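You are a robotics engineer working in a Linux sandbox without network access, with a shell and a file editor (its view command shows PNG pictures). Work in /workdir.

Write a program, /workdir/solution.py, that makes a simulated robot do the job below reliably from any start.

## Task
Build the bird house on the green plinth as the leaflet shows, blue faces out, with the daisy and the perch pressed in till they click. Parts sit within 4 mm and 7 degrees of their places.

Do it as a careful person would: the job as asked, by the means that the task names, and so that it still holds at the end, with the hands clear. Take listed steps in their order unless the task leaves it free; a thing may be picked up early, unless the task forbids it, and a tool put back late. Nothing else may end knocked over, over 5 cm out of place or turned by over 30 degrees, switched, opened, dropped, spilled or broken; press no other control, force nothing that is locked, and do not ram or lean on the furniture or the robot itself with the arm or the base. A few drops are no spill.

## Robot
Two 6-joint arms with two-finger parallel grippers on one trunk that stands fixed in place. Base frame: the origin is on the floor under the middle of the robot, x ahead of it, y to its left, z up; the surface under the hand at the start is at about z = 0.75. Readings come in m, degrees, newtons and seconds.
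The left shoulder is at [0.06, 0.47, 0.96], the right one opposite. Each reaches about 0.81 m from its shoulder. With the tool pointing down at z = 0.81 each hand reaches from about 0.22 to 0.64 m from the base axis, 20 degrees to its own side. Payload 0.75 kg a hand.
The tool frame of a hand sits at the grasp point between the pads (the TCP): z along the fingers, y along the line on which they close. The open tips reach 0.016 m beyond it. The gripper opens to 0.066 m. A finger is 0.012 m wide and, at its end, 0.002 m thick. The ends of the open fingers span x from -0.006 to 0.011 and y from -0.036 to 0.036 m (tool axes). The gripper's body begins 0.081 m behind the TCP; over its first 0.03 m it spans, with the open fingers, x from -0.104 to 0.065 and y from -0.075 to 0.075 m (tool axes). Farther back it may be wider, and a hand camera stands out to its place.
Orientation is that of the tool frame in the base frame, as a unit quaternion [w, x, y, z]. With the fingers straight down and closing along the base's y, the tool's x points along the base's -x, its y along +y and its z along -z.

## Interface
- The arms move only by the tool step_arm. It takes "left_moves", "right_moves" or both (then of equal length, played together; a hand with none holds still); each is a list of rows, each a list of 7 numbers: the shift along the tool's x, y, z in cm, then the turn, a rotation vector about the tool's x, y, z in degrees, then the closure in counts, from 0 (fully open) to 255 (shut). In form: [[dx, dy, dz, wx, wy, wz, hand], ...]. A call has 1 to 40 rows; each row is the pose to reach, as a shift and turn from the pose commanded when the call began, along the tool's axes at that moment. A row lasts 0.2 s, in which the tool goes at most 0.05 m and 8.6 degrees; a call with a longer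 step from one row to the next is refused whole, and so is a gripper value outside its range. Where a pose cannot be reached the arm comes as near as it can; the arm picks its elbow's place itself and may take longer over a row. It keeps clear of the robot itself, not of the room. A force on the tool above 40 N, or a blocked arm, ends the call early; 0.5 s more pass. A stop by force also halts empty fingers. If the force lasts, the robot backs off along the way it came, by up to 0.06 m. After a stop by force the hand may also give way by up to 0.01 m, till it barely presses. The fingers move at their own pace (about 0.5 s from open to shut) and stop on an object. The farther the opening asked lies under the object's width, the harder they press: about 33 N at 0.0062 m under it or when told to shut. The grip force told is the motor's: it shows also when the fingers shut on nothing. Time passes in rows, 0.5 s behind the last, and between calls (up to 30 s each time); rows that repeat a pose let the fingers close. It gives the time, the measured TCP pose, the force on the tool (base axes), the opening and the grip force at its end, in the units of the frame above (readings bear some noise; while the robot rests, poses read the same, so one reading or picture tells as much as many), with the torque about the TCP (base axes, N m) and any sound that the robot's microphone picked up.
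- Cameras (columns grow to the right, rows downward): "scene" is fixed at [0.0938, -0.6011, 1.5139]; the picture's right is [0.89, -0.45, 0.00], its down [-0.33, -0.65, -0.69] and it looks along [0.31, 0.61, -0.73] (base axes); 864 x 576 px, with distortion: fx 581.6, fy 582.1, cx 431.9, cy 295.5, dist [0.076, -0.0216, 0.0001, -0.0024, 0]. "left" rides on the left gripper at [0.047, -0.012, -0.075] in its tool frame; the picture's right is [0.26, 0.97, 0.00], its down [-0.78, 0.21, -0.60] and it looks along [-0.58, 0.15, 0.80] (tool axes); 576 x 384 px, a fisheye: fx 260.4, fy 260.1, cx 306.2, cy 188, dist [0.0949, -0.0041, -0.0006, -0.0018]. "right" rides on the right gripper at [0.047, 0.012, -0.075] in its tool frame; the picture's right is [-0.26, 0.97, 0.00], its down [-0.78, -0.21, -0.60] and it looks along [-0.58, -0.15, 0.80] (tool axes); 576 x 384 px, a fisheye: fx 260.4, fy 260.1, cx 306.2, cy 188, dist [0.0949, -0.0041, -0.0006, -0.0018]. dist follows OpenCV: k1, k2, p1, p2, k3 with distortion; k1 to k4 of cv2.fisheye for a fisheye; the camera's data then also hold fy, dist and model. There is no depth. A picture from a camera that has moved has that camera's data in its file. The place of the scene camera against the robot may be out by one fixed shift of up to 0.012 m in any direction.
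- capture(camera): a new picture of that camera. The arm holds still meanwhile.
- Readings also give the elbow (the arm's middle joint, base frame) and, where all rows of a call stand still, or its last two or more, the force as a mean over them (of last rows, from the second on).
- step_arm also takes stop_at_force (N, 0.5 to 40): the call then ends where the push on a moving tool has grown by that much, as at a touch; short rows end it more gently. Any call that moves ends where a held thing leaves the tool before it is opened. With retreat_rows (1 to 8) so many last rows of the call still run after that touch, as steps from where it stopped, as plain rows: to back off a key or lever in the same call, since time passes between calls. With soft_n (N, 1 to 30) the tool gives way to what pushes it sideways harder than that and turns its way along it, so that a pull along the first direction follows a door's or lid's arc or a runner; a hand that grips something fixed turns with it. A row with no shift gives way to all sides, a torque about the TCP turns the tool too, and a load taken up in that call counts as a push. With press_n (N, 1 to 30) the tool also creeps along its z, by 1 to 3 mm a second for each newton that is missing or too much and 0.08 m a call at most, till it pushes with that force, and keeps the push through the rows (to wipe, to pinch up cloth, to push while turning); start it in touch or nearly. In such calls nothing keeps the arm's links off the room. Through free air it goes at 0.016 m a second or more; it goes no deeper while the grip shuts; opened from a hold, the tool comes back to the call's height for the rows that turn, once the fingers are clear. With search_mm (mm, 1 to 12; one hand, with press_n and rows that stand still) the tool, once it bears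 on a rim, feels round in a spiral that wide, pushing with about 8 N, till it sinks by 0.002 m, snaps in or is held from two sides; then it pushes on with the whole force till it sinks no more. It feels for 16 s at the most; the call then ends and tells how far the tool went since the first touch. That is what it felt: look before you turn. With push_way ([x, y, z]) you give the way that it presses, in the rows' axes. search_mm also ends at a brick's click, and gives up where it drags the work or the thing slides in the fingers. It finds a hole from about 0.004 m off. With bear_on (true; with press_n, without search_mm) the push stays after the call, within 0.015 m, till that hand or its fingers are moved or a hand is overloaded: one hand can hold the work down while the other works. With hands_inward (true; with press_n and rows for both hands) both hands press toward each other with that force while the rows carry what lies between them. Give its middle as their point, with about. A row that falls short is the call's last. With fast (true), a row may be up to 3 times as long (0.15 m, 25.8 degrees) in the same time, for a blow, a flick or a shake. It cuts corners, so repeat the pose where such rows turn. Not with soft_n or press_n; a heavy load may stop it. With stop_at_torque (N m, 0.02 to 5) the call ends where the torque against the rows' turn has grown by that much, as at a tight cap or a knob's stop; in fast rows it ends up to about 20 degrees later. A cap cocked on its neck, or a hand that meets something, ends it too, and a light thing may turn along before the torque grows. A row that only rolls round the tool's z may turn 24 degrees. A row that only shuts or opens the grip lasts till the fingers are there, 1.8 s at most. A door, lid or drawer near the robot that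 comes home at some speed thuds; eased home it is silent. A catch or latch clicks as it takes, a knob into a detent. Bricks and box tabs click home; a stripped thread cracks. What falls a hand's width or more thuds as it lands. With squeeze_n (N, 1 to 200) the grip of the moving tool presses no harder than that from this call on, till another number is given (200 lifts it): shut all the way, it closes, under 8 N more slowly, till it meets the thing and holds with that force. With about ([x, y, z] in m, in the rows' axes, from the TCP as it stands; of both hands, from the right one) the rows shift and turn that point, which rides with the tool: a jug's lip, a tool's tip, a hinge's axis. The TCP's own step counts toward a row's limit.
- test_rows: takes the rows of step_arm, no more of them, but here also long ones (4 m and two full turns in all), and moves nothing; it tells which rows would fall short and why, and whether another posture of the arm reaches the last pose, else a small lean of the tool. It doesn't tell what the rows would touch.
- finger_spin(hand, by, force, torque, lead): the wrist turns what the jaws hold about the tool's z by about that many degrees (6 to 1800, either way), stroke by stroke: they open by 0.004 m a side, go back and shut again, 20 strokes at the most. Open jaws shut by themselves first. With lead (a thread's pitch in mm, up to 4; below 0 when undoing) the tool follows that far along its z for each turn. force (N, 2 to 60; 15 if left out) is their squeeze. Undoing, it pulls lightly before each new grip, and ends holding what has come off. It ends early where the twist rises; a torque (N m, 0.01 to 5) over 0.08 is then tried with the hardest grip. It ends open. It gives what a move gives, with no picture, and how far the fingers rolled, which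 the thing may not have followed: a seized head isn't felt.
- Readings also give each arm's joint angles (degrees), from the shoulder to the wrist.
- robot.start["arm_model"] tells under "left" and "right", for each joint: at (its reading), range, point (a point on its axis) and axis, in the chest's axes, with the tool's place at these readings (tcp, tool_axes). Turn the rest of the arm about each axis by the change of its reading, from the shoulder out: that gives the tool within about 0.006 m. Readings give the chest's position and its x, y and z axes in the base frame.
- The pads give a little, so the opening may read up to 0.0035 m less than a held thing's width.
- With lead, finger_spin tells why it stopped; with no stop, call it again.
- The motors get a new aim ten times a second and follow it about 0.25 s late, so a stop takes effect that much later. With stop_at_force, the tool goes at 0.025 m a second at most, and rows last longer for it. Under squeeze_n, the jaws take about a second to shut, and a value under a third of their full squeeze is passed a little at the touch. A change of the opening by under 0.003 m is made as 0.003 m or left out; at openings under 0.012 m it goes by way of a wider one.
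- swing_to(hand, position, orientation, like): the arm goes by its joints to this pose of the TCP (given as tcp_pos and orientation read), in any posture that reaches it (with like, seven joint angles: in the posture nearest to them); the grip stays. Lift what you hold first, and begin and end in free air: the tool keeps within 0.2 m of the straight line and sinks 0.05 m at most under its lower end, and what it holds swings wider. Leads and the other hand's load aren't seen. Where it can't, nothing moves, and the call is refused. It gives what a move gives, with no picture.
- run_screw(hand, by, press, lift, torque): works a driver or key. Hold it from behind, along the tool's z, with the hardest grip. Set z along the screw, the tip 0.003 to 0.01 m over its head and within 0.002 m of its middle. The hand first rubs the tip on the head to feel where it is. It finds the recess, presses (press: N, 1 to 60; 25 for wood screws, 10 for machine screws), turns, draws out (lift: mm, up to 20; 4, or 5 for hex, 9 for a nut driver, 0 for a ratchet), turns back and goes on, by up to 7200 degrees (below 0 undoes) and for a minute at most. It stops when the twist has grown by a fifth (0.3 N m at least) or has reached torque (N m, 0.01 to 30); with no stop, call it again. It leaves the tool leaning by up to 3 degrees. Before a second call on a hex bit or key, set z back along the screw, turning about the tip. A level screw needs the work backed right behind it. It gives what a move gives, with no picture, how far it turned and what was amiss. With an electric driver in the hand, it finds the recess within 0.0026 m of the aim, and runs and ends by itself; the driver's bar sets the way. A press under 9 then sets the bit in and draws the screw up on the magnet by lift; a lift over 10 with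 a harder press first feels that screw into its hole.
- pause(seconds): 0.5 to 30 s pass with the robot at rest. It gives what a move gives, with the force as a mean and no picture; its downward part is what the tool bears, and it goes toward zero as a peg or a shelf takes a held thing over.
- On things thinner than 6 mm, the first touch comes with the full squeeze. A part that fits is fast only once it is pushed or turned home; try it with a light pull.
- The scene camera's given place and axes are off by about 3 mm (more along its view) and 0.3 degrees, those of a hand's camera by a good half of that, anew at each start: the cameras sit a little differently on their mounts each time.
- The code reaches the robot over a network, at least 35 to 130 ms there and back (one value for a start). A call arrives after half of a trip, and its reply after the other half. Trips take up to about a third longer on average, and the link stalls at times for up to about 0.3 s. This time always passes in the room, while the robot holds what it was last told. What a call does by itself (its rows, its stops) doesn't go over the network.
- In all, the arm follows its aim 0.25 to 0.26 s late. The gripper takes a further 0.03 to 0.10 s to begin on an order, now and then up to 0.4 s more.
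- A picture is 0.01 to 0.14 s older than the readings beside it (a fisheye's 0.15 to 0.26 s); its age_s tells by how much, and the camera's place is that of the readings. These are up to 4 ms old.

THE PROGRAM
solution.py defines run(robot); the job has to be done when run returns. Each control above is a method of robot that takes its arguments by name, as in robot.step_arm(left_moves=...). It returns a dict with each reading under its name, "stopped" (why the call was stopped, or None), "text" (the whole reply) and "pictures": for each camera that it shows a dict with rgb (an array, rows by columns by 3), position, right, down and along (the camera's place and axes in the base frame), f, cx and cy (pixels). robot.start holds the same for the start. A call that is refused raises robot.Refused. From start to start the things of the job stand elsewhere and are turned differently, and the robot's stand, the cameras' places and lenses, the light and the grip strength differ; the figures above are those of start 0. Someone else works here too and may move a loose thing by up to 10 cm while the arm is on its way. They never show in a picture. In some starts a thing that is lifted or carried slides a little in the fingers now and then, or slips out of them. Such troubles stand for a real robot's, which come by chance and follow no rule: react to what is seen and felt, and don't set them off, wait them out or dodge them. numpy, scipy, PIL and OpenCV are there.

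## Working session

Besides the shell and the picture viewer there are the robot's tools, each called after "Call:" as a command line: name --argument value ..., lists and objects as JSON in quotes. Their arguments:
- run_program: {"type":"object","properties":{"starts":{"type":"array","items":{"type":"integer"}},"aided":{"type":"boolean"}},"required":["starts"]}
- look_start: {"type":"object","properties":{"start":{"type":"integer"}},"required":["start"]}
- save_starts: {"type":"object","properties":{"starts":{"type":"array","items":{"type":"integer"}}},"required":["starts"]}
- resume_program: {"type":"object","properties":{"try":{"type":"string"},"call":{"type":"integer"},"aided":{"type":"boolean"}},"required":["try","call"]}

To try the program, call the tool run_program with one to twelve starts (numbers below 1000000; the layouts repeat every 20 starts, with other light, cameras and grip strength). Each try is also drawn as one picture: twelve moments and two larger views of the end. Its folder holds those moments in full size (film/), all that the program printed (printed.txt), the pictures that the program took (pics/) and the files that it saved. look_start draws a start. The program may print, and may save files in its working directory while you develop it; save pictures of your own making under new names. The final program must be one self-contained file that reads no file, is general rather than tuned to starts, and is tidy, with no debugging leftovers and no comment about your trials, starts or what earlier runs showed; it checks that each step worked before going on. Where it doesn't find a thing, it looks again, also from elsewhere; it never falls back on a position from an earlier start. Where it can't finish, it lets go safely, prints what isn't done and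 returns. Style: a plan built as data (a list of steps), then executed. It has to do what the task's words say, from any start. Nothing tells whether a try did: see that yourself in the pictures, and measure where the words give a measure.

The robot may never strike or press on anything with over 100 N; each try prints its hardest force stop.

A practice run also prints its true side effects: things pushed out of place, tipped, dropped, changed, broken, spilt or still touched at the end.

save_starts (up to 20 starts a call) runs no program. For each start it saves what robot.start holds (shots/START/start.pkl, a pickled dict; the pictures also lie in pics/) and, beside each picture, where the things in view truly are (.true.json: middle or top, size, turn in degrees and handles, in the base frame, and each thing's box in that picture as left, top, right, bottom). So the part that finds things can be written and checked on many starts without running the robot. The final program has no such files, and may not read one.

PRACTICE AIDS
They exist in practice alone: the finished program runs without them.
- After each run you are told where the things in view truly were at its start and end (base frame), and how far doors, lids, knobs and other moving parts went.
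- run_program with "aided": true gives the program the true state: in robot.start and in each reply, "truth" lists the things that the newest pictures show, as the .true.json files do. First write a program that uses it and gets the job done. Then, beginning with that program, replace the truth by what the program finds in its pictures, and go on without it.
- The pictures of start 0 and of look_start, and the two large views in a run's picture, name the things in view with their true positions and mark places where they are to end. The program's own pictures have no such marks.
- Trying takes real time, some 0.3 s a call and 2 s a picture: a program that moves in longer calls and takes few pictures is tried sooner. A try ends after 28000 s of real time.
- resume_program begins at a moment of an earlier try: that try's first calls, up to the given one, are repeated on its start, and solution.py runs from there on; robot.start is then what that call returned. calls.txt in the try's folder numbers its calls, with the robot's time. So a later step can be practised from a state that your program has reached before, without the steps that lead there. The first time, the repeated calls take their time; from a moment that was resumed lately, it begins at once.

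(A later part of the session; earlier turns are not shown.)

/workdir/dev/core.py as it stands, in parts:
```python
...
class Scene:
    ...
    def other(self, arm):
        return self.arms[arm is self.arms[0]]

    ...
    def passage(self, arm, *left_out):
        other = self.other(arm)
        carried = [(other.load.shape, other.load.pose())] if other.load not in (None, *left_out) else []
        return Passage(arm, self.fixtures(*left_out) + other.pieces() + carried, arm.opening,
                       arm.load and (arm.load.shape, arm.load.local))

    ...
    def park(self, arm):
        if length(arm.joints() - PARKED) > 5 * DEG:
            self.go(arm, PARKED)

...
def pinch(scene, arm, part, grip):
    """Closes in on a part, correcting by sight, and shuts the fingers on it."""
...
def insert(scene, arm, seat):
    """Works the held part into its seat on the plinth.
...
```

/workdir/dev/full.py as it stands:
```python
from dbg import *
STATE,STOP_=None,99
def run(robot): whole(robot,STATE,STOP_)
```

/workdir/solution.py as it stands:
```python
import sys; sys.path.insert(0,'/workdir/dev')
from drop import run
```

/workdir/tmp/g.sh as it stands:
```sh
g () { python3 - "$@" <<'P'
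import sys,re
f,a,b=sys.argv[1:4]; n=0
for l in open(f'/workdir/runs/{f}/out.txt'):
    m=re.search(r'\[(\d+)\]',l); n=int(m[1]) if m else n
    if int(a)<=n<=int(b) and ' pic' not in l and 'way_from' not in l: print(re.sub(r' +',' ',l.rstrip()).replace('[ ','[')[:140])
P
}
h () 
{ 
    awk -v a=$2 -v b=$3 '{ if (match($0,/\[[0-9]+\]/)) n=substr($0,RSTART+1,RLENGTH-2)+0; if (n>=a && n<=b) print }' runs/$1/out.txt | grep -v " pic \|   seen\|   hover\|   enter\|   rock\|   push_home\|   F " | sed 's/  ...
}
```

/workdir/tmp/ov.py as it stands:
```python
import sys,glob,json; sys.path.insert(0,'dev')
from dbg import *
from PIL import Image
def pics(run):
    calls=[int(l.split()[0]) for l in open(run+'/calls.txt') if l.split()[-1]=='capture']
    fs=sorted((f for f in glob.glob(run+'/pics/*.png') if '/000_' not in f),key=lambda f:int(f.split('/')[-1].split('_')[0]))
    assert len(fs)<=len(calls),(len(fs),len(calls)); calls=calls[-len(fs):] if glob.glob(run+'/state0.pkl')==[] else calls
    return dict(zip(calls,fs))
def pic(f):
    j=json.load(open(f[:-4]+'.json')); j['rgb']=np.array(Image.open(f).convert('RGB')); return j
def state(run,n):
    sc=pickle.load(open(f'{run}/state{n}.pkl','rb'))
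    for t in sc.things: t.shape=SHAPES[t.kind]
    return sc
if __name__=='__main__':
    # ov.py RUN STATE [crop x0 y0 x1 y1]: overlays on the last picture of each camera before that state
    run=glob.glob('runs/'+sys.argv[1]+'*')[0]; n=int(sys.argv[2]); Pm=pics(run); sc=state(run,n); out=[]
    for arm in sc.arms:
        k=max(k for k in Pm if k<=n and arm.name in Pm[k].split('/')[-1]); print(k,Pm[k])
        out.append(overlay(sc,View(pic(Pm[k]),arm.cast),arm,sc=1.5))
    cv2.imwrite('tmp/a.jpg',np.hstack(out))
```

```bash
cd /workdir; python3 - <<'P'
import sys; sys.path.insert(0,'tmp'); from ed import sub
sub('70','''    def go(self, arm, joints):
        way = self.passage(arm)''','''    def go(self, arm, joints):
        """Brings an arm to a posture. The other arm makes way, unless it has hold of something."""
        if joints is not PARKED and not self.other(arm).grip:
            self.park(self.other(arm))
        way = self.passage(arm)''')
sub('78','''    scene.park(scene.other(arm))
    pinch(scene, arm, part, grip)
    part.homes''','''    pinch(scene, arm, part, grip)
    part.homes''')
P
. tmp/g.sh; h 051_start83 80 900 | cut -c1-150; cat dev/drop.py
```

```text
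 plinth [492.8 50.6 760.8] yaw -90.1 z-axis [0. -0. 1.]
 roof [431.9 -167.2 807.3] yaw 73.9 z-axis [0. 0.01 1. ]
 left board [453. 319.2 763. ] yaw -86.7 z-axis [0. -0. 1.]
 post [415.3 277. 818.4] yaw -86.7 z-axis [0. 0. 1.]
 post [495.3 281.6 818.3] yaw 3.1 z-axis [-0. 0. 1.]
 post [418.9 211.9 818.2] yaw -87.1 z-axis [0. -0. 1.]
 post [499.3 216.7 818.1] yaw -177.1 z-axis [0. -0. 1.]
 wall [376.5 395. 808.1] yaw -86.7 z-axis [0. -0. 1.]
 wall [424.4 397.7 808.1] yaw -86.7 z-axis [0. -0. 1.]
 drilled gable [472.4 400.5 838.6] yaw -86.7 z-axis [0. -0. 1.]
 plain gable [520.3 403.2 838.5] yaw -86.7 z-axis [0. -0. 1.]
 right board [476. -238.4 759. ] yaw -91.2 z-axis [0. 0. 1.]
 fence [479.3 -338.5 791.3] yaw -91.2 z-axis [-0. -0. 1.]
 fence [532.5 -339.7 791.2] yaw -91.4 z-axis [-0. -0. 1.]
 leaflet [708.9 -190.5 879.2] yaw -91.0 z-axis [0. 0. 1.]
 lamp [647.7 -526.4 797. ] yaw -90.1 z-axis [0. 0. 1.]
 daisy [436.7 -306.5 765.1] yaw 42.0 z-axis [-0. -0. 1.]
 perch [449.3 -360.7 764.3] yaw 0.0 z-axis [0. -1. 0.04]
=== [84] 244s step 1 turn the plinth cpu 69
 [84] 250s best_stand (6s) [0.41 0.04] -19
 [84] 251s stroke (1s) right 10deg@[78. -35. 27.]w34 [0.49 0.05] -90 -> [0.41 0.04] -19
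 [119] TRUTH pitched roof [452. -187. 809.] -116.0 0
 [120] TRUTH pitched roof [457. -191. 809.] -119.0 0
=== [135] 310s step 2 fit a post to the plinth cpu 77
 [135] 311s way_from_table (1s) 0.7 left 0deg@[0. 0. 75.]w22 > None
 [147] DROP post
 [159] 346s check_hold (16s) LEFT BEHIND
 [159] 346s pick_up failed: the post did not come up with the hand
!!! [159] 346s the post did not come up with the hand
 [159] 346s recover
 [171] 361s is_there (15s) post True
 [182] 376s is_there (14s) roof True
=== [182] 376s step 2 fit a post to the plinth cpu 85
 [182] 377s way_from_table (1s) 0.7 left 0deg@[0. 0. 75.]w22 > None
 [194] DROP post
 [206] 411s check_hold (16s) LEFT BEHIND
 [206] 411s pick_up failed: the post did not come up with the hand
!!! [206] 411s the post did not come up with the hand
 [206] 411s recover
 [218] 426s is_there (15s) post True
=== [218] 426s step 2 fit a post to the plinth cpu 92
 [218] 426s way_from_table (1s) 0.7 left 0deg@[0. 0. 75.]w22 > None
 [232] 441s pick_up (14s) [1.21 0.1 -0.41]mm [0.1 0.2 -0. ]deg w21.0
 [232] 441s way_from_hand (0s) 0.4 left 0deg@[-1. 0. 75.]w22 > None
 final 0.9mm 0.4deg 
=== [260] 479s step 3 fit a post to the plinth cpu 98
 [260] 479s way_from_table (0s) 1.0 left 15deg@[0. 0. 75.]w22 > None
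 [277] 494s pick_up (15s) [0.91 -0.58 -0.73]mm [-0.45 -0.12 0. ]deg w21.0
 [277] 494s way_from_hand (0s) 0.6 left 15deg@[-1. -0. 76.]w22 > None
 final 0.3mm 0.3deg 
=== [304] 536s step 4 fit a post to the plinth cpu 104
 [304] 537s way_from_table (0s) 0.9 left 0deg@[0. 0. 75.]w22 > None
 [317] 551s pick_up (15s) [-0.82 -0.6 -0.53]mm [0.16 0.73 0.1 ]deg w21.0
 [317] 551s way_from_hand (0s) 0.6 left 1deg@[-0. 1. 76.]w22 > None
 final 0.2mm 0.2deg 
=== [347] 597s step 5 fit a post to the plinth cpu 110
 [347] 597s way_from_table (0s) 1.7 left 30deg@[0. 0. 75.]w22 > None
 [362] 614s pick_up (17s) [-1.03 0.48 -0.03]mm [0.22 0.46 0.01]deg w21.0
 [362] 614s way_from_hand (0s) 1.1 left 30deg@[0. -0. 75.]w22 > None
 final 0.3mm 0.2deg 
=== [390] 664s step 6 fit a wall to the plinth cpu 117
 [390] 664s way_from_table (0s) 0.9 left 0deg@[0. 0. 80.]w6 > None
 [403] DROP wall
 [405] 679s pick_up failed: the wall slipped out of the fingers
!!! [405] 679s the wall slipped out of the fingers
 [405] 679s recover
 [419] 694s is_there (12s) wall True
=== [419] 694s step 6 fit a wall to the plinth cpu 120
 [419] 694s way_from_table (0s) 0.9 left 0deg@[0. 0. 80.]w6 > None
 [430] DROP wall
 [434] 711s pick_up (17s) [-0.82 -1.27 -3.31]mm [1.18 -4.67 0.29]deg w4.9
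 [434] 711s way_from_hand (0s) 0.8 left 5deg@[8. 3. 83.]w6 > None
[440] >>> stopped in row 5 (left hand): the held thing left the tool; the commanded pose is now the measured one
!!! [442] 726s the left arm was held up: stopped in row 5 (left hand): the held thing left the tool; the commanded pose is now the
 [442] 726s recover
 [451] TRUTH side wall [334. 91. 806.] -24.0 145
 [457] 742s is_there (14s) wall False
 [466] 755s is_there (13s) wall False
 [466] 755s hunt wall [355. 89. 927.]
[472] search wall 2s [(7.7, 1, [331.0, 89.0, 782.0])]
[481] search wall 1s [(8.3, 2, [331.0, 84.0, 787.0])]
 [481] 775s hunt (20s) [331. 84. 787.]
=== [481] 775s step 6 fit a wall to the plinth cpu 136
 [481] 776s way_from_table (0s) 1.2 left 0deg@[0. 0. 80.]w6 > None
 [494] 789s pick_up (13s) [-0.6 0.41 -0.55]mm [0.28 0.63 0.06]deg w4.9
 [494] 789s way_from_hand (0s) 0.6 left 1deg@[-0. -0. 81.]w6 > None
!!! [580] 957s the wall cannot be tilted over its place
 [580] 957s recover
=== [580] 957s step 6 fit a wall to the plinth cpu 144
 [580] 958s way_from_hand (1s) 8.8 left 47deg@[5. -0. 75.]w6 > 90deg@[-28. 0. 35.]w6
 [600] 999s hand_over (35s) [-2.43 0.17 2.29]mm [0.15 1.76 0.01]deg w4.9
 [600] 999s way_from_hand (0s) 4.1 right 92deg@[-27. -0. 32.]w6 > 15deg@[0. 0. 80.]w6
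 [621] 1027s hand_over (28s) [0.33 -0.05 0.54]mm [0.05 -0.8 -0.06]deg w4.9
 [621] 1027s way_from_hand (0s) 0.5 left 14deg@[1. 0. 79.]w6 > None
 [692] TRUTH grooved post [328. -13. 796.] -23.0 76
 [705] TRUTH grooved post [327. -17. 787.] -22.0 90
[705] >>> heard: thud, thud
 [728] TRUTH grooved post [323. -27. 784.] -22.0 115
 final 0.9mm 0.6deg 
 [751] 1291s is_there (28s) wall False
 [751] 1291s hunt wall [333. 84. 788.]
[757] search wall 2s [(8.0, 2, [399.0, 209.0, 761.0]), (3.3, 1, [245.0, -54.0, 749.0]), (3.0, 2, [244.0, 147.0, 747.0])]
[766] search wall 2s [(12.2, 3, [394.0, 214.0, 758.0])]
 [766] 1317s hunt (26s) [394. 214. 758.]
=== [766] 1317s step 4 fit a post to the plinth cpu 182
 [775] 1333s is_there (16s) post False
!!! [781] 1343s the post is not where it was
 [781] 1343s recover
 [792] 1365s is_there (21s) post False
 [801] 1377s is_there (13s) plinth True
 [810] 1392s is_there (15s) post False
 [820] 1409s is_there (16s) post False
 [829] 1426s is_there (17s) post False
 [829] 1426s hunt post [340. 21. 815.]
[835] search post 4s [(13.1, 2, [325.0, -19.0, 787.0])]
[847] search post 2s [(20.5, 2, [321.0, -26.0, 782.0])]
 [847] 1461s hunt (35s) [321. -26. 782.]
=== [847] 1461s step 4 fit a post to the plinth cpu 212
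 [847] 1461s way_from_table (0s) 6.0 right 75deg@[0. 0. 50.]w22 > 0deg@[0. 0. 100.]w22
 [859] 1476s pick_up (15s) [-0.39 0.09 -0.09]mm [0.14 0.5 -0.27]deg w21.0
 [859] 1476s way_from_hand (0s) 5.1 right 75deg@[-0. 0. 50.]w22 > 0deg@[0. 0. 100.]w22
 [877] 1505s hand_over (29s) [-0.25 0.82 -0.72]mm [-0.27 0.01 0.34]deg w21.0
 [877] 1505s way_from_hand (0s) 1.1 left 0deg@[0. -1. 101.]w22 > None
from dbg import *
import os
def run(robot):
    n=int(os.getcwd().split('start')[-1]); MAXFAIL[0]=22
    DROPS.extend(['post','post','perch','daisy','fence','fence','roof']+(['wall','wall','plain gable','drilled gable'] if n%2 else []))
    whole(robot)
```

```bash
cd /workdir; cat build.py go.sh; ./build.py && ./build.py final; wc solution.py; python3 -m pyflakes solution.py 2>&1 | head; time python3 -c "import solution"; cp -r src tmp/src_1315
```

```text
#!/usr/bin/env python3
# build.py            -> dev/core.py only
# build.py final      -> solution.py = core
# build.py dev NAME   -> solution.py = stub that runs dev/NAME.py
import sys, glob
text = "\n\n".join(open(f).read().strip("\n") + "\n" for f in sorted(glob.glob("/workdir/src/*.py")))
open("/workdir/dev/core.py", "w").write(text)
if sys.argv[1:] == ["final"]:
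    open("/workdir/solution.py", "w").write(text)
elif sys.argv[1:2] == ["dev"]:
    open("/workdir/solution.py", "w").write(f"import sys; sys.path.insert(0,'/workdir/dev')\nfrom {sys.argv[2]} import run\n")
print(text.count("\n"), "lines")
#!/bin/bash
# go.sh [STOP]  |  go.sh RUNDIRPREFIX CALL [STOP] : whole run from the start / from a saved state, stopping before step STOP
if [ -z "$2" ]; then v="None,${1:-99}"; else v="'$(ls -d /workdir/runs/$1*)/state$2.pkl',${3:-99}"; fi
sed -i "s#^STATE,STOP_=.*#STATE,STOP_=$v#" /workdir/dev/full.py
cd /workdir && ./build.py dev full && python3 -c "
import sys; sys.path.insert(0,'dev'); import full"
2472 lines
2472 lines
  2472  14272 118428 solution.py
python3.13: No module named pyflakes
real	0m1.641s
user	0m2.325s
sys	0m0.096s
```

Call:
run_program --starts '[101,103,104,108,110,119]'

```text
start 101: the program ran to its end; ended at 1260 s after 721 calls; force stops 0; side effects: none; picture: runs/052_start101/film.png
truly, at the start (base frame, m): bird house plinth middle [0.43, -0.088, 0.763], turned 176.0 degrees; grooved post middle [0.363, 0.161, 0.82], turned -96.0 degrees; grooved post middle [0.443, 0.153, 0.82], turned -6.0 degrees; grooved post middle [0.357, 0.097, 0.82], turned -96.0 degrees; grooved post middle [0.436, 0.088, 0.82], turned 174.0 degrees; side wall middle [0.344, 0.284, 0.81], turned -96.0 degrees; side wall middle [0.391, 0.279, 0.81], turned -96.0 degrees; drilled gable middle [0.443, 0.274, 0.841], turned -96.0 degrees; plain gable middle [0.488, 0.269, 0.841], turned -96.0 degrees; picket fence middle [0.415, -0.485, 0.792], turned -91.0 degrees; picket fence middle [0.468, -0.486, 0.792], turned -91.0 degrees; pitched roof middle [0.446, -0.292, 0.809], turned 175.0 degrees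; daisy ring middle [0.316, -0.4, 0.767], turned 177.0 degrees; perch peg middle [0.371, -0.448, 0.767], turned -98.0 degrees; parts board middle [0.412, -0.385, 0.761], turned -91.0 degrees; leaflet middle [0.651, -0.335, 0.883], turned -91.0 degrees
truly, at the end (base frame, m): bird house plinth middle [0.347, -0.073, 0.763], turned -22.0 degrees; grooved post middle [0.325, 0.007, 0.813], turned -112.0 degrees; grooved post middle [0.38, -0.124, 0.813], turned 68.0 degrees; grooved post middle [0.287, -0.086, 0.813], turned -21.0 degrees; grooved post middle [0.417, -0.031, 0.813], turned 158.0 degrees; side wall middle [0.306, -0.038, 0.823], turned -112.0 degrees; side wall middle [0.399, -0.076, 0.823], turned 68.0 degrees; drilled gable middle [0.335, -0.106, 0.854], turned -22.0 degrees; plain gable middle [0.37, -0.012, 0.854], turned 158.0 degrees; picket fence middle [0.415, -0.485, 0.792], turned -91.0 degrees; picket fence middle [0.468, -0.486, 0.792], turned -91.0 degrees; pitched roof middle [0.446, -0.293, 0.809], turned 175.0 degrees; daisy ring middle [0.332, -0.112, 0.847], turned 45.0 degrees; perch peg middle [0.326, -0.126, 0.801], turned -24.0 degrees; parts board middle [0.412, -0.385, 0.761], turned -91.0 degrees; gel swatch tile middle [0.39, -0.6, 0.751], turned -90.0 degrees
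truly, parts that move: thirty second key slides from 0 (shut) to 2 (open) mm: -0 at the start, -0 to -0 on the way, -0 at the end; sixty second key slides from 0 (shut) to 2 (open) mm: -0 at the start, -0 to -0 on the way, -0 at the end
fit a fence to the plinth: no hand can take the fence
fit a fence to the plinth: no hand can take the fence
fit a fence to the plinth: no hand can take the fence
fit a fence to the plinth: no hand can take the fence
fit a fence to the plinth: no hand can take the fence
fit a fence to the plinth: no hand can take the fence
Not done: fit a fence to the plinth; fit a fence to the plinth; fit a roof to the plinth.

start 103: the program ran to its end; ended at 1575 s after 846 calls; force stops 0; side effects: none; picture: runs/052_start103/film.png
truly, at the start (base frame, m): bird house plinth middle [0.495, 0.05, 0.763], turned -90.0 degrees; grooved post middle [0.417, 0.276, 0.82], turned -87.0 degrees; grooved post middle [0.497, 0.281, 0.82], turned 3.0 degrees; grooved post middle [0.421, 0.211, 0.82], turned -87.0 degrees; grooved post middle [0.501, 0.216, 0.82], turned -177.0 degrees; side wall middle [0.378, 0.394, 0.81], turned -87.0 degrees; side wall middle [0.426, 0.397, 0.81], turned -87.0 degrees; drilled gable middle [0.478, 0.4, 0.841], turned -87.0 degrees; plain gable middle [0.523, 0.403, 0.841], turned -87.0 degrees; picket fence middle [0.482, -0.338, 0.792], turned -91.0 degrees; picket fence middle [0.535, -0.339, 0.792], turned -91.0 degrees; pitched roof middle [0.434, -0.167, 0.809], turned -106.0 degrees; daisy ring middle [0.439, -0.306, 0.767], turned 177.0 degrees; perch peg middle [0.451, -0.359, 0.767], turned 3.0 degrees; parts board middle [0.479, -0.238, 0.761], turned -91.0 degrees; parts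 board middle [0.455, 0.318, 0.765], turned -87.0 degrees
truly, at the end (base frame, m): bird house plinth middle [0.401, 0.05, 0.763], turned -22.0 degrees; grooved post middle [0.38, 0.129, 0.813], turned -112.0 degrees; grooved post middle [0.342, 0.037, 0.813], turned -22.0 degrees; grooved post middle [0.472, 0.091, 0.813], turned 158.0 degrees; grooved post middle [0.435, -0.001, 0.813], turned 68.0 degrees; side wall middle [0.361, 0.084, 0.823], turned -112.0 degrees; drilled gable middle [0.388, 0.017, 0.854], turned -23.0 degrees; plain gable middle [0.427, 0.111, 0.854], turned 157.0 degrees; picket fence middle [0.426, -0.037, 0.785], turned -22.0 degrees; picket fence middle [0.323, 0.006, 0.785], turned -22.0 degrees; pitched roof middle [0.407, 0.064, 0.908], turned -23.0 degrees; perch peg middle [0.379, -0.003, 0.801], turned -26.0 degrees; art brush middle [0.34, -0.54, 0.755], turned -90.0 degrees; gel swatch tile middle [0.44, -0.45, 0.751], turned -90.0 degrees; gel swatch tile middle [0.44, -0.54, 0.751], turned -90.0 degrees; parts board middle [0.455, 0.319, 0.765], turned -87.0 degrees
truly, parts that move: sixty second key slides from 0 (shut) to 2 (open) mm: -0 at the start, -0 to -0 on the way, -0 at the end; thirty second key slides from 0 (shut) to 2 (open) mm: -0 at the start, -0 to -0 on the way, -0 at the end
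The bird house is built.

start 104: the program ran to its end; ended at 1143 s after 611 calls; force stops 0; side effects: none; picture: runs/052_start104/film.png
truly, at the start (base frame, m): bird house plinth middle [0.395, -0.1, 0.763], turned -90.0 degrees; grooved post middle [0.284, 0.142, 0.82], turned -92.0 degrees; grooved post middle [0.364, 0.139, 0.82], turned -2.0 degrees; grooved post middle [0.282, 0.077, 0.82], turned -92.0 degrees; grooved post middle [0.362, 0.074, 0.82], turned 178.0 degrees; side wall middle [0.255, 0.263, 0.81], turned -92.0 degrees; side wall middle [0.303, 0.261, 0.81], turned -92.0 degrees; drilled gable middle [0.355, 0.259, 0.841], turned -92.0 degrees; plain gable middle [0.401, 0.258, 0.841], turned -92.0 degrees; picket fence middle [0.373, -0.479, 0.792], turned -92.0 degrees; picket fence middle [0.426, -0.481, 0.792], turned -92.0 degrees; pitched roof middle [0.394, -0.319, 0.809], turned -92.0 degrees; daisy ring middle [0.302, -0.428, 0.767], turned -92.0 degrees; perch peg middle [0.471, -0.546, 0.758], turned -51.0 degrees; parts board middle [0.325, 0.18, 0.765], turned -92.0 degrees; parts board middle [0.372, -0.379, 0.761], turned -92.0 degrees
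truly, at the end (base frame, m): bird house plinth middle [0.371, -0.095, 0.763], turned -28.0 degrees; grooved post middle [0.31, -0.103, 0.813], turned -28.0 degrees; grooved post middle [0.398, -0.149, 0.813], turned 62.0 degrees; grooved post middle [0.357, -0.014, 0.813], turned -118.0 degrees; grooved post middle [0.445, -0.061, 0.813], turned 152.0 degrees; side wall middle [0.423, -0.105, 0.823], turned 62.0 degrees; side wall middle [0.334, -0.058, 0.823], turned -118.0 degrees; drilled gable middle [0.354, -0.126, 0.854], turned -28.0 degrees; plain gable middle [0.4, -0.038, 0.854], turned 152.0 degrees; picket fence middle [0.373, -0.479, 0.792], turned -92.0 degrees; picket fence middle [0.432, -0.48, 0.792], turned -92.0 degrees; pitched roof middle [0.394, -0.319, 0.809], turned -92.0 degrees; daisy ring middle [0.302, -0.428, 0.767], turned -92.0 degrees; perch peg middle [0.408, -0.073, 0.784], turned 127.0 degrees; parts board middle [0.372, -0.379, 0.761], turned -92.0 degrees; gel swatch tile middle [0.34, -0.6, 0.751], turned -90.0 degrees
truly, parts that move: thirty second key slides from 0 (shut) to 2 (open) mm: -0 at the start, -0 to -0 on the way, -0 at the end; sixty second key slides from 0 (shut) to 2 (open) mm: -0 at the start, -0 to -0 on the way, -0 at the end
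fit a perch to the drilled gable: the perch is not where it was
fit a perch to the drilled gable: the hands find no grip that suits the perch
fit a perch to the drilled gable: the hands find no grip that suits the perch
fit a perch to the drilled gable: the hands find no grip that suits the perch
fit a perch to the drilled gable: the hands find no grip that suits the perch
fit a perch to the drilled gable: the hands find no grip that suits the perch
Not done: fit a perch to the drilled gable; fit a daisy to the drilled gable; fit a fence to the plinth; fit a fence to the plinth; fit a roof to the plinth.

start 108: the program ran to its end; ended at 1217 s after 670 calls; force stops 0; side effects: none; picture: runs/052_start108/film.png
truly, at the start (base frame, m): bird house plinth middle [0.377, 0.002, 0.763], turned -93.0 degrees; grooved post middle [0.291, 0.27, 0.82], turned -94.0 degrees; grooved post middle [0.37, 0.264, 0.82], turned -4.0 degrees; grooved post middle [0.286, 0.205, 0.82], turned -94.0 degrees; grooved post middle [0.366, 0.199, 0.82], turned 176.0 degrees; side wall middle [0.267, 0.392, 0.81], turned -94.0 degrees; side wall middle [0.315, 0.388, 0.81], turned -94.0 degrees; drilled gable middle [0.367, 0.385, 0.841], turned -94.0 degrees; plain gable middle [0.412, 0.381, 0.841], turned -94.0 degrees; picket fence middle [0.364, -0.372, 0.792], turned -86.0 degrees; picket fence middle [0.417, -0.368, 0.792], turned -86.0 degrees; pitched roof middle [0.369, -0.211, 0.809], turned -86.0 degrees; daisy ring middle [0.288, -0.328, 0.767], turned -86.0 degrees; perch peg middle [0.294, -0.396, 0.79], turned -86.0 degrees; parts board middle [0.353, -0.272, 0.761], turned -86.0 degrees; leaflet middle [0.597, -0.232, 0.883], turned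 -86.0 degrees
truly, at the end (base frame, m): bird house plinth middle [0.322, 0.023, 0.763], turned -15.0 degrees; grooved post middle [0.361, -0.024, 0.813], turned 75.0 degrees; grooved post middle [0.387, 0.073, 0.813], turned 165.0 degrees; grooved post middle [0.264, 0.002, 0.813], turned -14.0 degrees; grooved post middle [0.291, 0.099, 0.813], turned -106.0 degrees; side wall middle [0.278, 0.052, 0.823], turned -105.0 degrees; side wall middle [0.375, 0.025, 0.823], turned 75.0 degrees; drilled gable middle [0.313, -0.011, 0.854], turned -16.0 degrees; plain gable middle [0.339, 0.085, 0.854], turned 165.0 degrees; picket fence middle [0.364, -0.372, 0.792], turned -86.0 degrees; picket fence middle [0.417, -0.368, 0.792], turned -86.0 degrees; pitched roof middle [0.369, -0.211, 0.809], turned -86.0 degrees; daisy ring middle [0.311, -0.017, 0.847], turned -16.0 degrees; perch peg middle [0.306, -0.033, 0.802], turned -17.0 degrees; gel swatch tile middle [0.34, -0.5, 0.751], turned -90.0 degrees; thirty second key middle [0.507, -0.559, 0.849], slid to -0.0 (shut 0.0, open 0.002)
truly, parts that move: thirty second key slides from 0 (shut) to 2 (open) mm: -0 at the start, -0 to -0 on the way, -0 at the end; sixty second key slides from 0 (shut) to 2 (open) mm: -0 at the start, -0 to -0 on the way, -0 at the end
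fit a fence to the plinth: no hand can take the fence
fit a fence to the plinth: no hand can take the fence
fit a fence to the plinth: no hand can take the fence
fit a fence to the plinth: no hand can take the fence
fit a fence to the plinth: no hand can take the fence
fit a fence to the plinth: no hand can take the fence
Not done: fit a fence to the plinth; fit a fence to the plinth; fit a roof to the plinth.

start 110: the program ran to its end; ended at 1577 s after 888 calls; force stops 0; side effects: none; picture: runs/052_start110/film.png
truly, at the start (base frame, m): bird house plinth middle [0.404, 0.037, 0.763], turned -85.0 degrees; grooved post middle [0.364, 0.295, 0.82], turned -84.0 degrees; grooved post middle [0.443, 0.304, 0.82], turned 6.0 degrees; grooved post middle [0.371, 0.231, 0.82], turned -84.0 degrees; grooved post middle [0.45, 0.24, 0.82], turned -174.0 degrees; side wall middle [0.318, 0.411, 0.81], turned -84.0 degrees; side wall middle [0.366, 0.416, 0.81], turned -84.0 degrees; drilled gable middle [0.417, 0.422, 0.841], turned -84.0 degrees; plain gable middle [0.462, 0.427, 0.841], turned -84.0 degrees; picket fence middle [0.42, -0.335, 0.792], turned -90.0 degrees; picket fence middle [0.473, -0.335, 0.792], turned -90.0 degrees; pitched roof middle [0.435, -0.175, 0.809], turned -90.0 degrees; daisy ring middle [0.319, -0.392, 0.765], turned 78.0 degrees; perch peg middle [0.387, -0.413, 0.758], turned -97.0 degrees; parts board middle [0.415, -0.235, 0.761], turned -90.0 degrees; leaflet middle [0.65, -0.19, 0.883], turned -90.0 degrees
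truly, at the end (base frame, m): bird house plinth middle [0.366, 0.051, 0.763], turned -17.0 degrees; grooved post middle [0.404, 0.003, 0.813], turned 73.0 degrees; grooved post middle [0.433, 0.099, 0.814], turned 162.0 degrees; grooved post middle [0.308, 0.033, 0.813], turned -17.0 degrees; grooved post middle [0.338, 0.129, 0.814], turned -107.0 degrees; drilled gable middle [0.355, 0.018, 0.854], turned -17.0 degrees; plain gable middle [0.386, 0.115, 0.854], turned 163.0 degrees; picket fence middle [0.398, -0.033, 0.785], turned 163.0 degrees; picket fence middle [0.292, 0.001, 0.785], turned -17.0 degrees; pitched roof middle [0.37, 0.066, 0.909], turned -17.0 degrees; daisy ring middle [0.353, 0.012, 0.847], turned -38.0 degrees; perch peg middle [0.348, -0.003, 0.802], turned 162.0 degrees; art brush middle [0.29, -0.54, 0.755], turned -90.0 degrees; gel swatch tile middle [0.39, -0.45, 0.751], turned -90.0 degrees; gel swatch tile middle [0.39, -0.54, 0.751], turned -90.0 degrees; parts board middle [0.399, 0.34, 0.765], turned -84.0 degrees
truly, parts that move: thirty second key slides from 0 (shut) to 2 (open) mm: -0 at the start, -0 to -0 on the way, -0 at the end; sixty second key slides from 0 (shut) to 2 (open) mm: -0 at the start, -0 to -0 on the way, -0 at the end
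The bird house is built.

start 119: the program ran to its end; ended at 1656 s after 915 calls; force stops 0; side effects: none; picture: runs/052_start119/film.png
truly, at the start (base frame, m): bird house plinth middle [0.367, 0.108, 0.763], turned -94.0 degrees; grooved post middle [0.325, 0.364, 0.82], turned -77.0 degrees; grooved post middle [0.403, 0.382, 0.82], turned 13.0 degrees; grooved post middle [0.34, 0.301, 0.82], turned -77.0 degrees; grooved post middle [0.417, 0.319, 0.82], turned -167.0 degrees; side wall middle [0.266, 0.474, 0.81], turned -77.0 degrees; side wall middle [0.313, 0.484, 0.81], turned -77.0 degrees; drilled gable middle [0.364, 0.496, 0.841], turned -77.0 degrees; plain gable middle [0.408, 0.507, 0.841], turned -77.0 degrees; picket fence middle [0.359, -0.261, 0.792], turned -90.0 degrees; picket fence middle [0.412, -0.261, 0.792], turned -90.0 degrees; pitched roof middle [0.374, -0.101, 0.809], turned -90.0 degrees; daisy ring middle [0.286, -0.213, 0.767], turned -90.0 degrees; perch peg middle [0.268, -0.293, 0.767], turned 24.0 degrees; parts board middle [0.354, -0.161, 0.761], turned -90.0 degrees; leaflet middle [0.607, -0.135, 0.883], turned -89.0 degrees
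truly, at the end (base frame, m): bird house plinth middle [0.358, 0.137, 0.763], turned 19.0 degrees; grooved post middle [0.417, 0.121, 0.813], turned 108.0 degrees; grooved post middle [0.384, 0.215, 0.813], turned -161.0 degrees; grooved post middle [0.322, 0.088, 0.813], turned 19.0 degrees; grooved post middle [0.29, 0.182, 0.813], turned -71.0 degrees; side wall middle [0.306, 0.136, 0.823], turned -70.0 degrees; side wall middle [0.4, 0.169, 0.823], turned 110.0 degrees; drilled gable middle [0.37, 0.104, 0.854], turned 20.0 degrees; plain gable middle [0.336, 0.199, 0.854], turned -161.0 degrees; picket fence middle [0.359, -0.261, 0.792], turned -90.0 degrees; picket fence middle [0.328, 0.052, 0.785], turned 19.0 degrees; pitched roof middle [0.375, -0.101, 0.809], turned -90.0 degrees; daisy ring middle [0.372, 0.098, 0.847], turned 20.0 degrees; perch peg middle [0.378, 0.083, 0.8], turned -156.0 degrees; parts board middle [0.355, 0.412, 0.765], turned -77.0 degrees; thirty second key middle [0.507, -0.459, 0.849], slid to -0.0 (shut 0.0, open 0.002)
truly, parts that move: thirty second key slides from 0 (shut) to 2 (open) mm: -0 at the start, -0 to -0 on the way, -0 at the end; sixty second key slides from 0 (shut) to 2 (open) mm: -0 at the start, -0 to -0 on the way, -0 at the end
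fit a perch to the drilled gable: the perch does not click in
fit a fence to the plinth: no hand can take the fence
fit a fence to the plinth: no hand can take the fence
fit a fence to the plinth: no hand can take the fence
fit a fence to the plinth: no hand can take the fence
fit a fence to the plinth: no hand can take the fence
fit a fence to the plinth: no hand can take the fence
Not done: fit a fence to the plinth; fit a roof to the plinth.
```

```bash
cd /workdir; grep -h "step 12\|step 13" runs/049_start{61,68,80,95,65,71}/out.txt runs/051_start{87,89,97}/out.txt; grep -h -A1 "step 12\|step 13" runs/049_start{61,68,80,95,65,71}/out.txt runs/051_start{87,89,97}/out.txt | grep way_from; cat tmp/fz.py; ls runs/052_start101; cat dev/dbg.py | head -150
```

```text
=== [748] 1489s step 12 fit a fence to the plinth cpu 173
=== [797] 1576s step 13 fit a fence to the plinth cpu 185
=== [663] 1379s step 12 fit a fence to the plinth cpu 179
=== [713] 1472s step 13 fit a fence to the plinth cpu 187
=== [666] 1342s step 12 fit a fence to the plinth cpu 166
=== [714] 1430s step 13 fit a fence to the plinth cpu 176
=== [738] 1479s step 12 fit a fence to the plinth cpu 176
=== [787] 1563s step 13 fit a fence to the plinth cpu 185
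=== [651] 1375s step 12 fit a fence to the plinth cpu 168
=== [699] 1463s step 13 fit a fence to the plinth cpu 177
=== [666] 1305s step 12 fit a fence to the plinth cpu 176
=== [710] 1393s step 13 fit a fence to the plinth cpu 187
=== [934] 1487s step 12 fit a fence to the plinth cpu 196
=== [980] 1541s step 12 fit a fence to the plinth cpu 207
=== [1029] 1597s step 12 fit a fence to the plinth cpu 219
=== [1087] 1678s step 13 fit a fence to the plinth cpu 225
=== [1117] 1717s step 13 fit a fence to the plinth cpu 236
=== [966] 1588s step 12 fit a fence to the plinth cpu 205
=== [995] 1616s step 12 fit a fence to the plinth cpu 208
=== [1019] 1638s step 12 fit a fence to the plinth cpu 210
=== [1063] 1706s step 13 fit a fence to the plinth cpu 215
=== [940] 1567s step 12 fit a fence to the plinth cpu 240
=== [972] 1599s step 12 fit a fence to the plinth cpu 243
=== [998] 1623s step 12 fit a fence to the plinth cpu 246
=== [1040] 1686s step 13 fit a fence to the plinth cpu 253
  [748] 1490s way_from_table (0s) 7.4 right 10deg@[ 0.  0. 44.]w60 > None
  [797] 1576s way_from_table (0s) 1.9 right 20deg@[-0.  0. 44.]w60 > None
  [663] 1380s way_from_table (1s) 2.5 right 20deg@[ 0. -0. 44.]w60 > None
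  [713] 1472s way_from_table (0s) 1.9 right 20deg@[-0.  0. 44.]w60 > None
  [666] 1342s way_from_table (1s) 2.1 right 20deg@[ 0. -0. 44.]w60 > None
  [714] 1430s way_from_table (0s) 2.1 right 20deg@[ 0. -0. 44.]w60 > None
  [738] 1480s way_from_table (1s) 1.7 right 30deg@[ 0.  0. 44.]w60 > None
  [787] 1564s way_from_table (1s) 18.0 right 40deg@[ 0. -0. 44.]w60 > None
  [651] 1376s way_from_table (1s) 2.1 right 20deg@[ 0. -0. 44.]w60 > None
  [699] 1463s way_from_table (0s) 2.0 right 20deg@[-0.  0. 44.]w60 > None
  [666] 1306s way_from_table (1s) 2.2 right 20deg@[ 0. -0. 44.]w60 > None
  [710] 1393s way_from_table (0s) 1.9 right 20deg@[-0.  0. 44.]w60 > None
  [934] 1487s way_from_table (1s) 1.8 right 20deg@[ 0. -0. 44.]w60 > None
  [980] 1541s way_from_table (0s) 2.5 right 20deg@[ 0. -0. 44.]w60 > None
  [1029] 1598s way_from_table (1s) 9.4 right 90deg@[0. 8. 9.]w60 > 20deg@[-0.  0. 44.]w60
  [1087] 1679s way_from_table (1s) 14.9 right 90deg@[ 0.  8. 45.]w60 > 150deg@[-20.   0.  12.]w6
  [1117] 1718s way_from_table (1s) 15.0 right 80deg@[ 0.  8. 28.]w60 > 150deg@[-20.   0.  12.]w6
  [966] 1589s way_from_table (1s) 2.0 right 20deg@[ 0. -0. 44.]w60 > None
  [995] 1616s way_from_table (0s) 2.0 right 20deg@[ 0. -0. 44.]w60 > None
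  [1019] 1638s way_from_table (0s) 1.7 right 20deg@[ 0. -0. 44.]w60 > None
  [1063] 1706s way_from_table (0s) 1.9 right 20deg@[-0.  0. 44.]w60 > None
  [940] 1568s way_from_table (1s) 15.7 right 10deg@[ 0.  0. 44.]w60 > None
  [972] 1600s way_from_table (1s) 14.6 right 10deg@[ 0.  0. 44.]w60 > None
  [998] 1624s way_from_table (1s) 14.9 right 10deg@[ 0.  0. 44.]w60 > None
  [1040] 1686s way_from_table (0s) 1.9 right 20deg@[-0.  0. 44.]w60 > None
import sys; sys.path.insert(0,'tmp')
from ov import *
# fz.py RUN STATE KIND : zoomed overlays of things of a kind in the last two pictures
run=glob.glob('runs/'+sys.argv[1]+'*')[0]; n=int(sys.argv[2]); Pm=pics(run); sc=state(run,n); out=[]
for arm in sc.arms:
    k=max(k for k in Pm if k<=n and arm.name in Pm[k].split('/')[-1])
    v=View(pic(Pm[k]),arm.cast)
    for t in sc.all(sys.argv[3]):
        u=v.project(carry(inverse(arm.camera.pose()),t.middle()[None]))[0]
        if not v.shows(u): continue
        S=4; im=overlay(sc,v,arm,sc=S,things=[t]); raw=overlay(sc,v,arm,sc=S,things=[sc.all('lamp')[0]])
        h=int(sys.argv[4]) if len(sys.argv)>4 else 60
        c=lambda im: cv2.resize(cv2.copyMakeBorder(im,h*S,h*S,h*S,h*S,0)[int(u[1]*S):int(u[1]*S)+2*h*S,int(u[0]*S):int(u[0]*S)+2*h*S],(480,480))
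        out.append(np.vstack([c(im),c(raw)]))
cv2.imwrite('tmp/a.jpg',np.hstack(out[:3]),[1,92])
calls.txt
film
film.png
pics
printed.txt
solution.py
import pickle, numpy as np, cv2
from core import *
np.set_printoptions(precision=2,suppress=True,linewidth=200)
def load(run):
    f=open(run+'/log.pkl','rb'); L=[]
    while True:
        try: L.append(pickle.load(f))
        except (EOFError,pickle.UnpicklingError): return L
class Fake:
    def __init__(s,start): s.start=start
def wire(im,view,shape,M,col,sc):
    for pl in shape.solids:
        V=[]
        from itertools import combinations
        n=len(pl)
        if n>16: continue
        for c in combinations(range(n),3):
            A=pl[list(c),:3]
            if abs(np.linalg.det(A))>1e-4:
                p=np.linalg.solve(A,-pl[list(c),3])
                if (pl[:,:3]@p+pl[:,3]).max()<1e-6: V.append((p,set(np.nonzero(abs(pl[:,:3]@p+pl[:,3])<1e-6)[0])))
        for (p,a),(q,b) in combinations(V,2):
            if len(a&b)>=2:
                P=carry(M,np.linspace(p,q,30))
                if P[:,2].min()>-0.02: cv2.polylines(im,[np.int32(((view.project(P)+.5)*sc-.5)*8)],False,col,1,cv2.LINE_AA,3)
def overlay(scene,view,arm,sc=2,things=None,hands=False):
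    im=cv2.resize(np.uint8(view.rgb[...,::-1]),None,fx=sc,fy=sc,interpolation=cv2.INTER_CUBIC)
    eye=inverse(arm.camera.pose())
    for t in things or scene.things:
        if not t.known: continue
        M=eye@t.pose(); P,_=view.outline(t.shape,M,scene.screens(arm,t),gap=3)
        for u in view.project(carry(M,P)): cv2.circle(im,tuple(np.int32(((u+.5)*sc-.5)*8).tolist()),5,(0,0,255),-1,cv2.LINE_AA,3)
    if hands:
        for a in scene.arms:
            for sh,T in (a.pieces()[1:3] if a is arm else a.pieces()): wire(im,view,sh,eye@T,(0,255,0),sc)
    return im
def P(x,y,z,yaw): return shift([x,y,z])@turn(Z,yaw*DEG)
def setup0(scene):
    flat=spread([1,1,.05],[.02,.02,.5])
    def add(k,par,T,s): t=scene.add(k); t.put(par,T,s); return t
    pl=add('plinth',None,P(.429,.044,.75,-77),flat); bl=add('left board',None,P(.423,.336,.75,-84),flat); br=add('right board',None,P(.432,-.233,.75,-90),flat)
    for (x,y),yaw in zip(POST_RACK,(0,90,0,-90)): add('post',bl,bl.pose()@P(x*MM,y*MM,.013,yaw),spread(.3,.7))
    for (x,y),k in zip(PANEL_RACK,('wall','wall','drilled gable','plain gable')): add(k,bl,bl.pose()@P(x*MM,y*MM,.013,0),spread(.5,[2.5,.2,.5]))
    for x,y in FENCE_RACK: add('fence',br,br.pose()@P(x*MM,y*MM,.013,0),spread(.5,[2.5,.2,.5]))
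    add('roof',br,P(.452,-.173,.759,-90),flat); add('daisy',br,P(.364,-.285,.759,-90),flat*[1,1,1,1,1,20])
    add('perch',br,P(.351,-.373,.767,79+180)@turn(X,90*DEG)@shift([0,0,-.0245]),spread(1,[1,1,0.1]))
def replay(L,scene,cb):
    for i,(n,kw,r) in enumerate(L):
        if 'left_tcp_pos' in r and i:
            for a in scene.arms: a.note(r)
        for a in scene.arms:
            if a.name in r['pictures']: cb(i,a,View(r['pictures'][a.name],a.cast),r['pictures'][a.name])
class Log:
    def __init__(s,robot): s.robot=robot; s.start=robot.start; s.Refused=robot.Refused; s.hook=lambda r:0; s.f=open('log.pkl','wb'); pickle.dump(('start',{},robot.start),s.f); s.n=0
    def __getattr__(s,n):
        def f(**kw):
            r=getattr(s.robot,n)(**kw); s.n+=1; pickle.dump((n,kw,{**r,'pictures':{}}),s.f); s.f.flush(); s.hook(r)
            for line in r['text'].split('\n'):
                if any(w in line for w in('sound','click','thud','stopped','heard','out of reach')): say(f'[{s.n}] >>>',line)
            return r
        return f
import core, time, traceback, sys
OUT=[None]
def say(*a):
    if OUT[0] is None: OUT[0]=open('out.txt','w')
    print(*a,file=OUT[0],flush=True)
def report(sc):
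    for t in sc.things:
        if t.known:
            T=t.pose(); say(f'  {t.kind:14s}',(t.middle()*1e3).round(1),f'yaw {heading(T)/DEG:.1f} z-axis',T[:3,2].round(2))
def trace(robot):
    o=Scene.observe
    def observe(s,arms,doubtful=()):
        P_=o(s,arms,doubtful)
        for p in P_: say(f'[{robot.n}] {p.arm.name[0]} pic',' '.join(f"{t.kind.replace(' ','')[:6]}:{m.edges}/{m.edge_share:.2f}{'' if m.good else f'!{m.colour_share:.1f}'}" for t,m in p.matches.items() if m and m.edges>14))
        return P_
    Scene.observe=observe
    se=core.search
    def search(sc,t,*a,**k):
        t0=time.time(); r=se(sc,t,*a,**k); say(f'[{robot.n}] search {t.kind} {time.time()-t0:.0f}s',[(round(float(s),1),len(f),(carry(f[0],t.shape.middle[None])[0]*1e3).round().tolist()) for s,f in r[:3]]); return r
    core.search=search
def save(sc,name):
    robot=sc.robot; sc.robot=None
    pickle.dump(sc,open(name,'wb')); sc.robot=robot
def resume(robot,name):
    robot=Log(robot); trace(robot); sc=pickle.load(open(name,'rb')); sc.robot=robot
    for t in sc.things: t.shape=SHAPES[t.kind]; t.agreement=getattr(t,'agreement',1.); t.homes=getattr(t,'homes',[])
    sc.clicks=getattr(sc,'clicks',0)
    for a in sc.arms:
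        a.adrift=getattr(a,'adrift',False); a.force=np.array(a.reply[a.name+'_ft_force'])
        if a.grip and not hasattr(a.grip,'standoff'): g=a.grip; a.grip=Grip(g.pose,g.width,g.opening,.045,0.)
    import re; robot.n=int(re.findall(r'state(\d+)',name)[0]); return sc
def rel(T):
    t=twist(T); return f'{(t[:3]*1e3).round(2)}mm {(t[3:]/DEG).round(2)}deg'
def snap(sc,arm,name,things=None):
    p,=sc.observe([arm]); cv2.imwrite(f'{name}.png',overlay(sc,p.view,arm,things=things)); return p
GAB=at(0,-35,26)
SEATS=[('post',at(-50,65,6,-90)),('post',at(50,65,6,180)),('post',at(-50,-35,6,0)),('post',at(50,-35,6,90)),
('wall',at(-50,15,26,-90)),('wall',at(50,15,26,90)),('plain gable',at(0,65,26,180)),('drilled gable',GAB),
('perch',GAB@at(0,2,25)@UPRIGHT),('daisy',GAB@at(0,2,70)@UPRIGHT),('fence',at(-56,-71,6)),('fence',at(56,-71,6)),('roof',at(0,15,108.5))]
def where(e):
    M=inverse(e.target(0))@e.part.pose(); p=(carry(M,e.corner[None])[0]-e.corner)*1e3; p[2]-=e.fit.depth
    return f'{p.round(1)}{(twist(M)[3:]/DEG).round(1)}'.replace('  ',' ').replace('[ ','[')
def trace_fit(robot,detail=False):
    def wrap(name):
        o=getattr(Entry,name)
        def f(s,*a,**k):
            r=o(s,*a,**k); LAST[0]=s; say(f'[{robot.n}]   {name}',s.sides[:2] if name=='hover' else '',where(s)); return r
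        setattr(Entry,name,f)
    for n in ('hover','enter','rock','push_home')+(('press',) if detail else ()): wrap(n)
    pr=Arm.press
    def press(s,poses,force):
        pr(s,poses,force)
        if length(force)>5.9 and s.load.kind in SNAPPING:
            R=LAST[0].target(0)[:3,:3]; o=s.scene.other(s)
            say(f'[{robot.n}]    F {length(force):.0f}',where(LAST[0]),(s.reply[s.name+'_ft_force']@R).round(0),(o.reply[o.name+'_ft_force']@R).round(0),(o.hand.pose()[:3,3]@R*1e3).round(1))
    Arm.press=press
    st=core.steadying
    def steadying(sc,e):
        g,h=st(sc,e); say('  steady',g.kind,desc(h)); return g,h
    core.steadying=steadying
    m=core.measure
    def measure(sc,arm,seat,part):
        pl=sc.all('plinth')[0]; b=part.local.copy(); p0=pl.pose(); m(sc,arm,seat,part)
        d=twist(shift(-PAD)@part.local@inverse(b)@shift(PAD))
        say(f'[{robot.n}]   seen',where(LAST[0]) if LAST[0] and LAST[0].part is part else '',f'slip {(d[:3]*1e3).round(1)}{(d[3:]/DEG).round(1)} plinth {(twist(inverse(p0)@pl.pose())[[0,1,5]]*[1e3,1e3,57.3]).round(1)}',rel(inverse(GAB)@seat.base.local) if seat.base is not pl else '')
    core.measure=measure
LAST=[None]
def desc(h):
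    g=h.pose; p=(g@np.r_[PAD,1])[:3]*1e3
    return f'{np.degrees(np.arccos(np.clip(-g[2,2],-1,1))):.0f}deg@{p.round()}w{h.width*1e3:.0f}'


def instrument(robot,sc,done):
    """full-run logging: steps, ways, troubles, truth moves, friction data, saved states"""
    trace_fit(robot); T0=time.time()
    def stamp(): return f'[{robot.n}] {time.time()-T0:.0f}s'
    sc.cpu=time.process_time()
    def keep(): sc.done=[PLAN.index(s) for s in done]; save(sc,f'state{robot.n}.pkl')
    for C in (Chore,Mount):
        def do(s,scene,o=C.do):
            keep(); i=PLAN.index(s); say(f'=== {stamp()} step {i} {s.name} cpu {time.process_time():.0f}')
            if i>=STOP[0] or len(FAILS)>=MAXFAIL[0]: raise SystemExit
            try: o(s,scene)
            except Exception as e: say(f'!!! {stamp()}',e if isinstance(e,Trouble) else traceback.format_exc()); FAILS.append(i); raise
            if i==0: report(scene)
            if i>1:
                p=s.occupant(scene,.05,1); w,a=s.seat(scene).error(p) if p else (9,9); say(f'  final {w*1e3:.1f}mm {a/DEG:.1f}deg', '' if s.holds(scene) else 'OFF')
        C.do=do
    def wrap(name,after=None,before=None):
```

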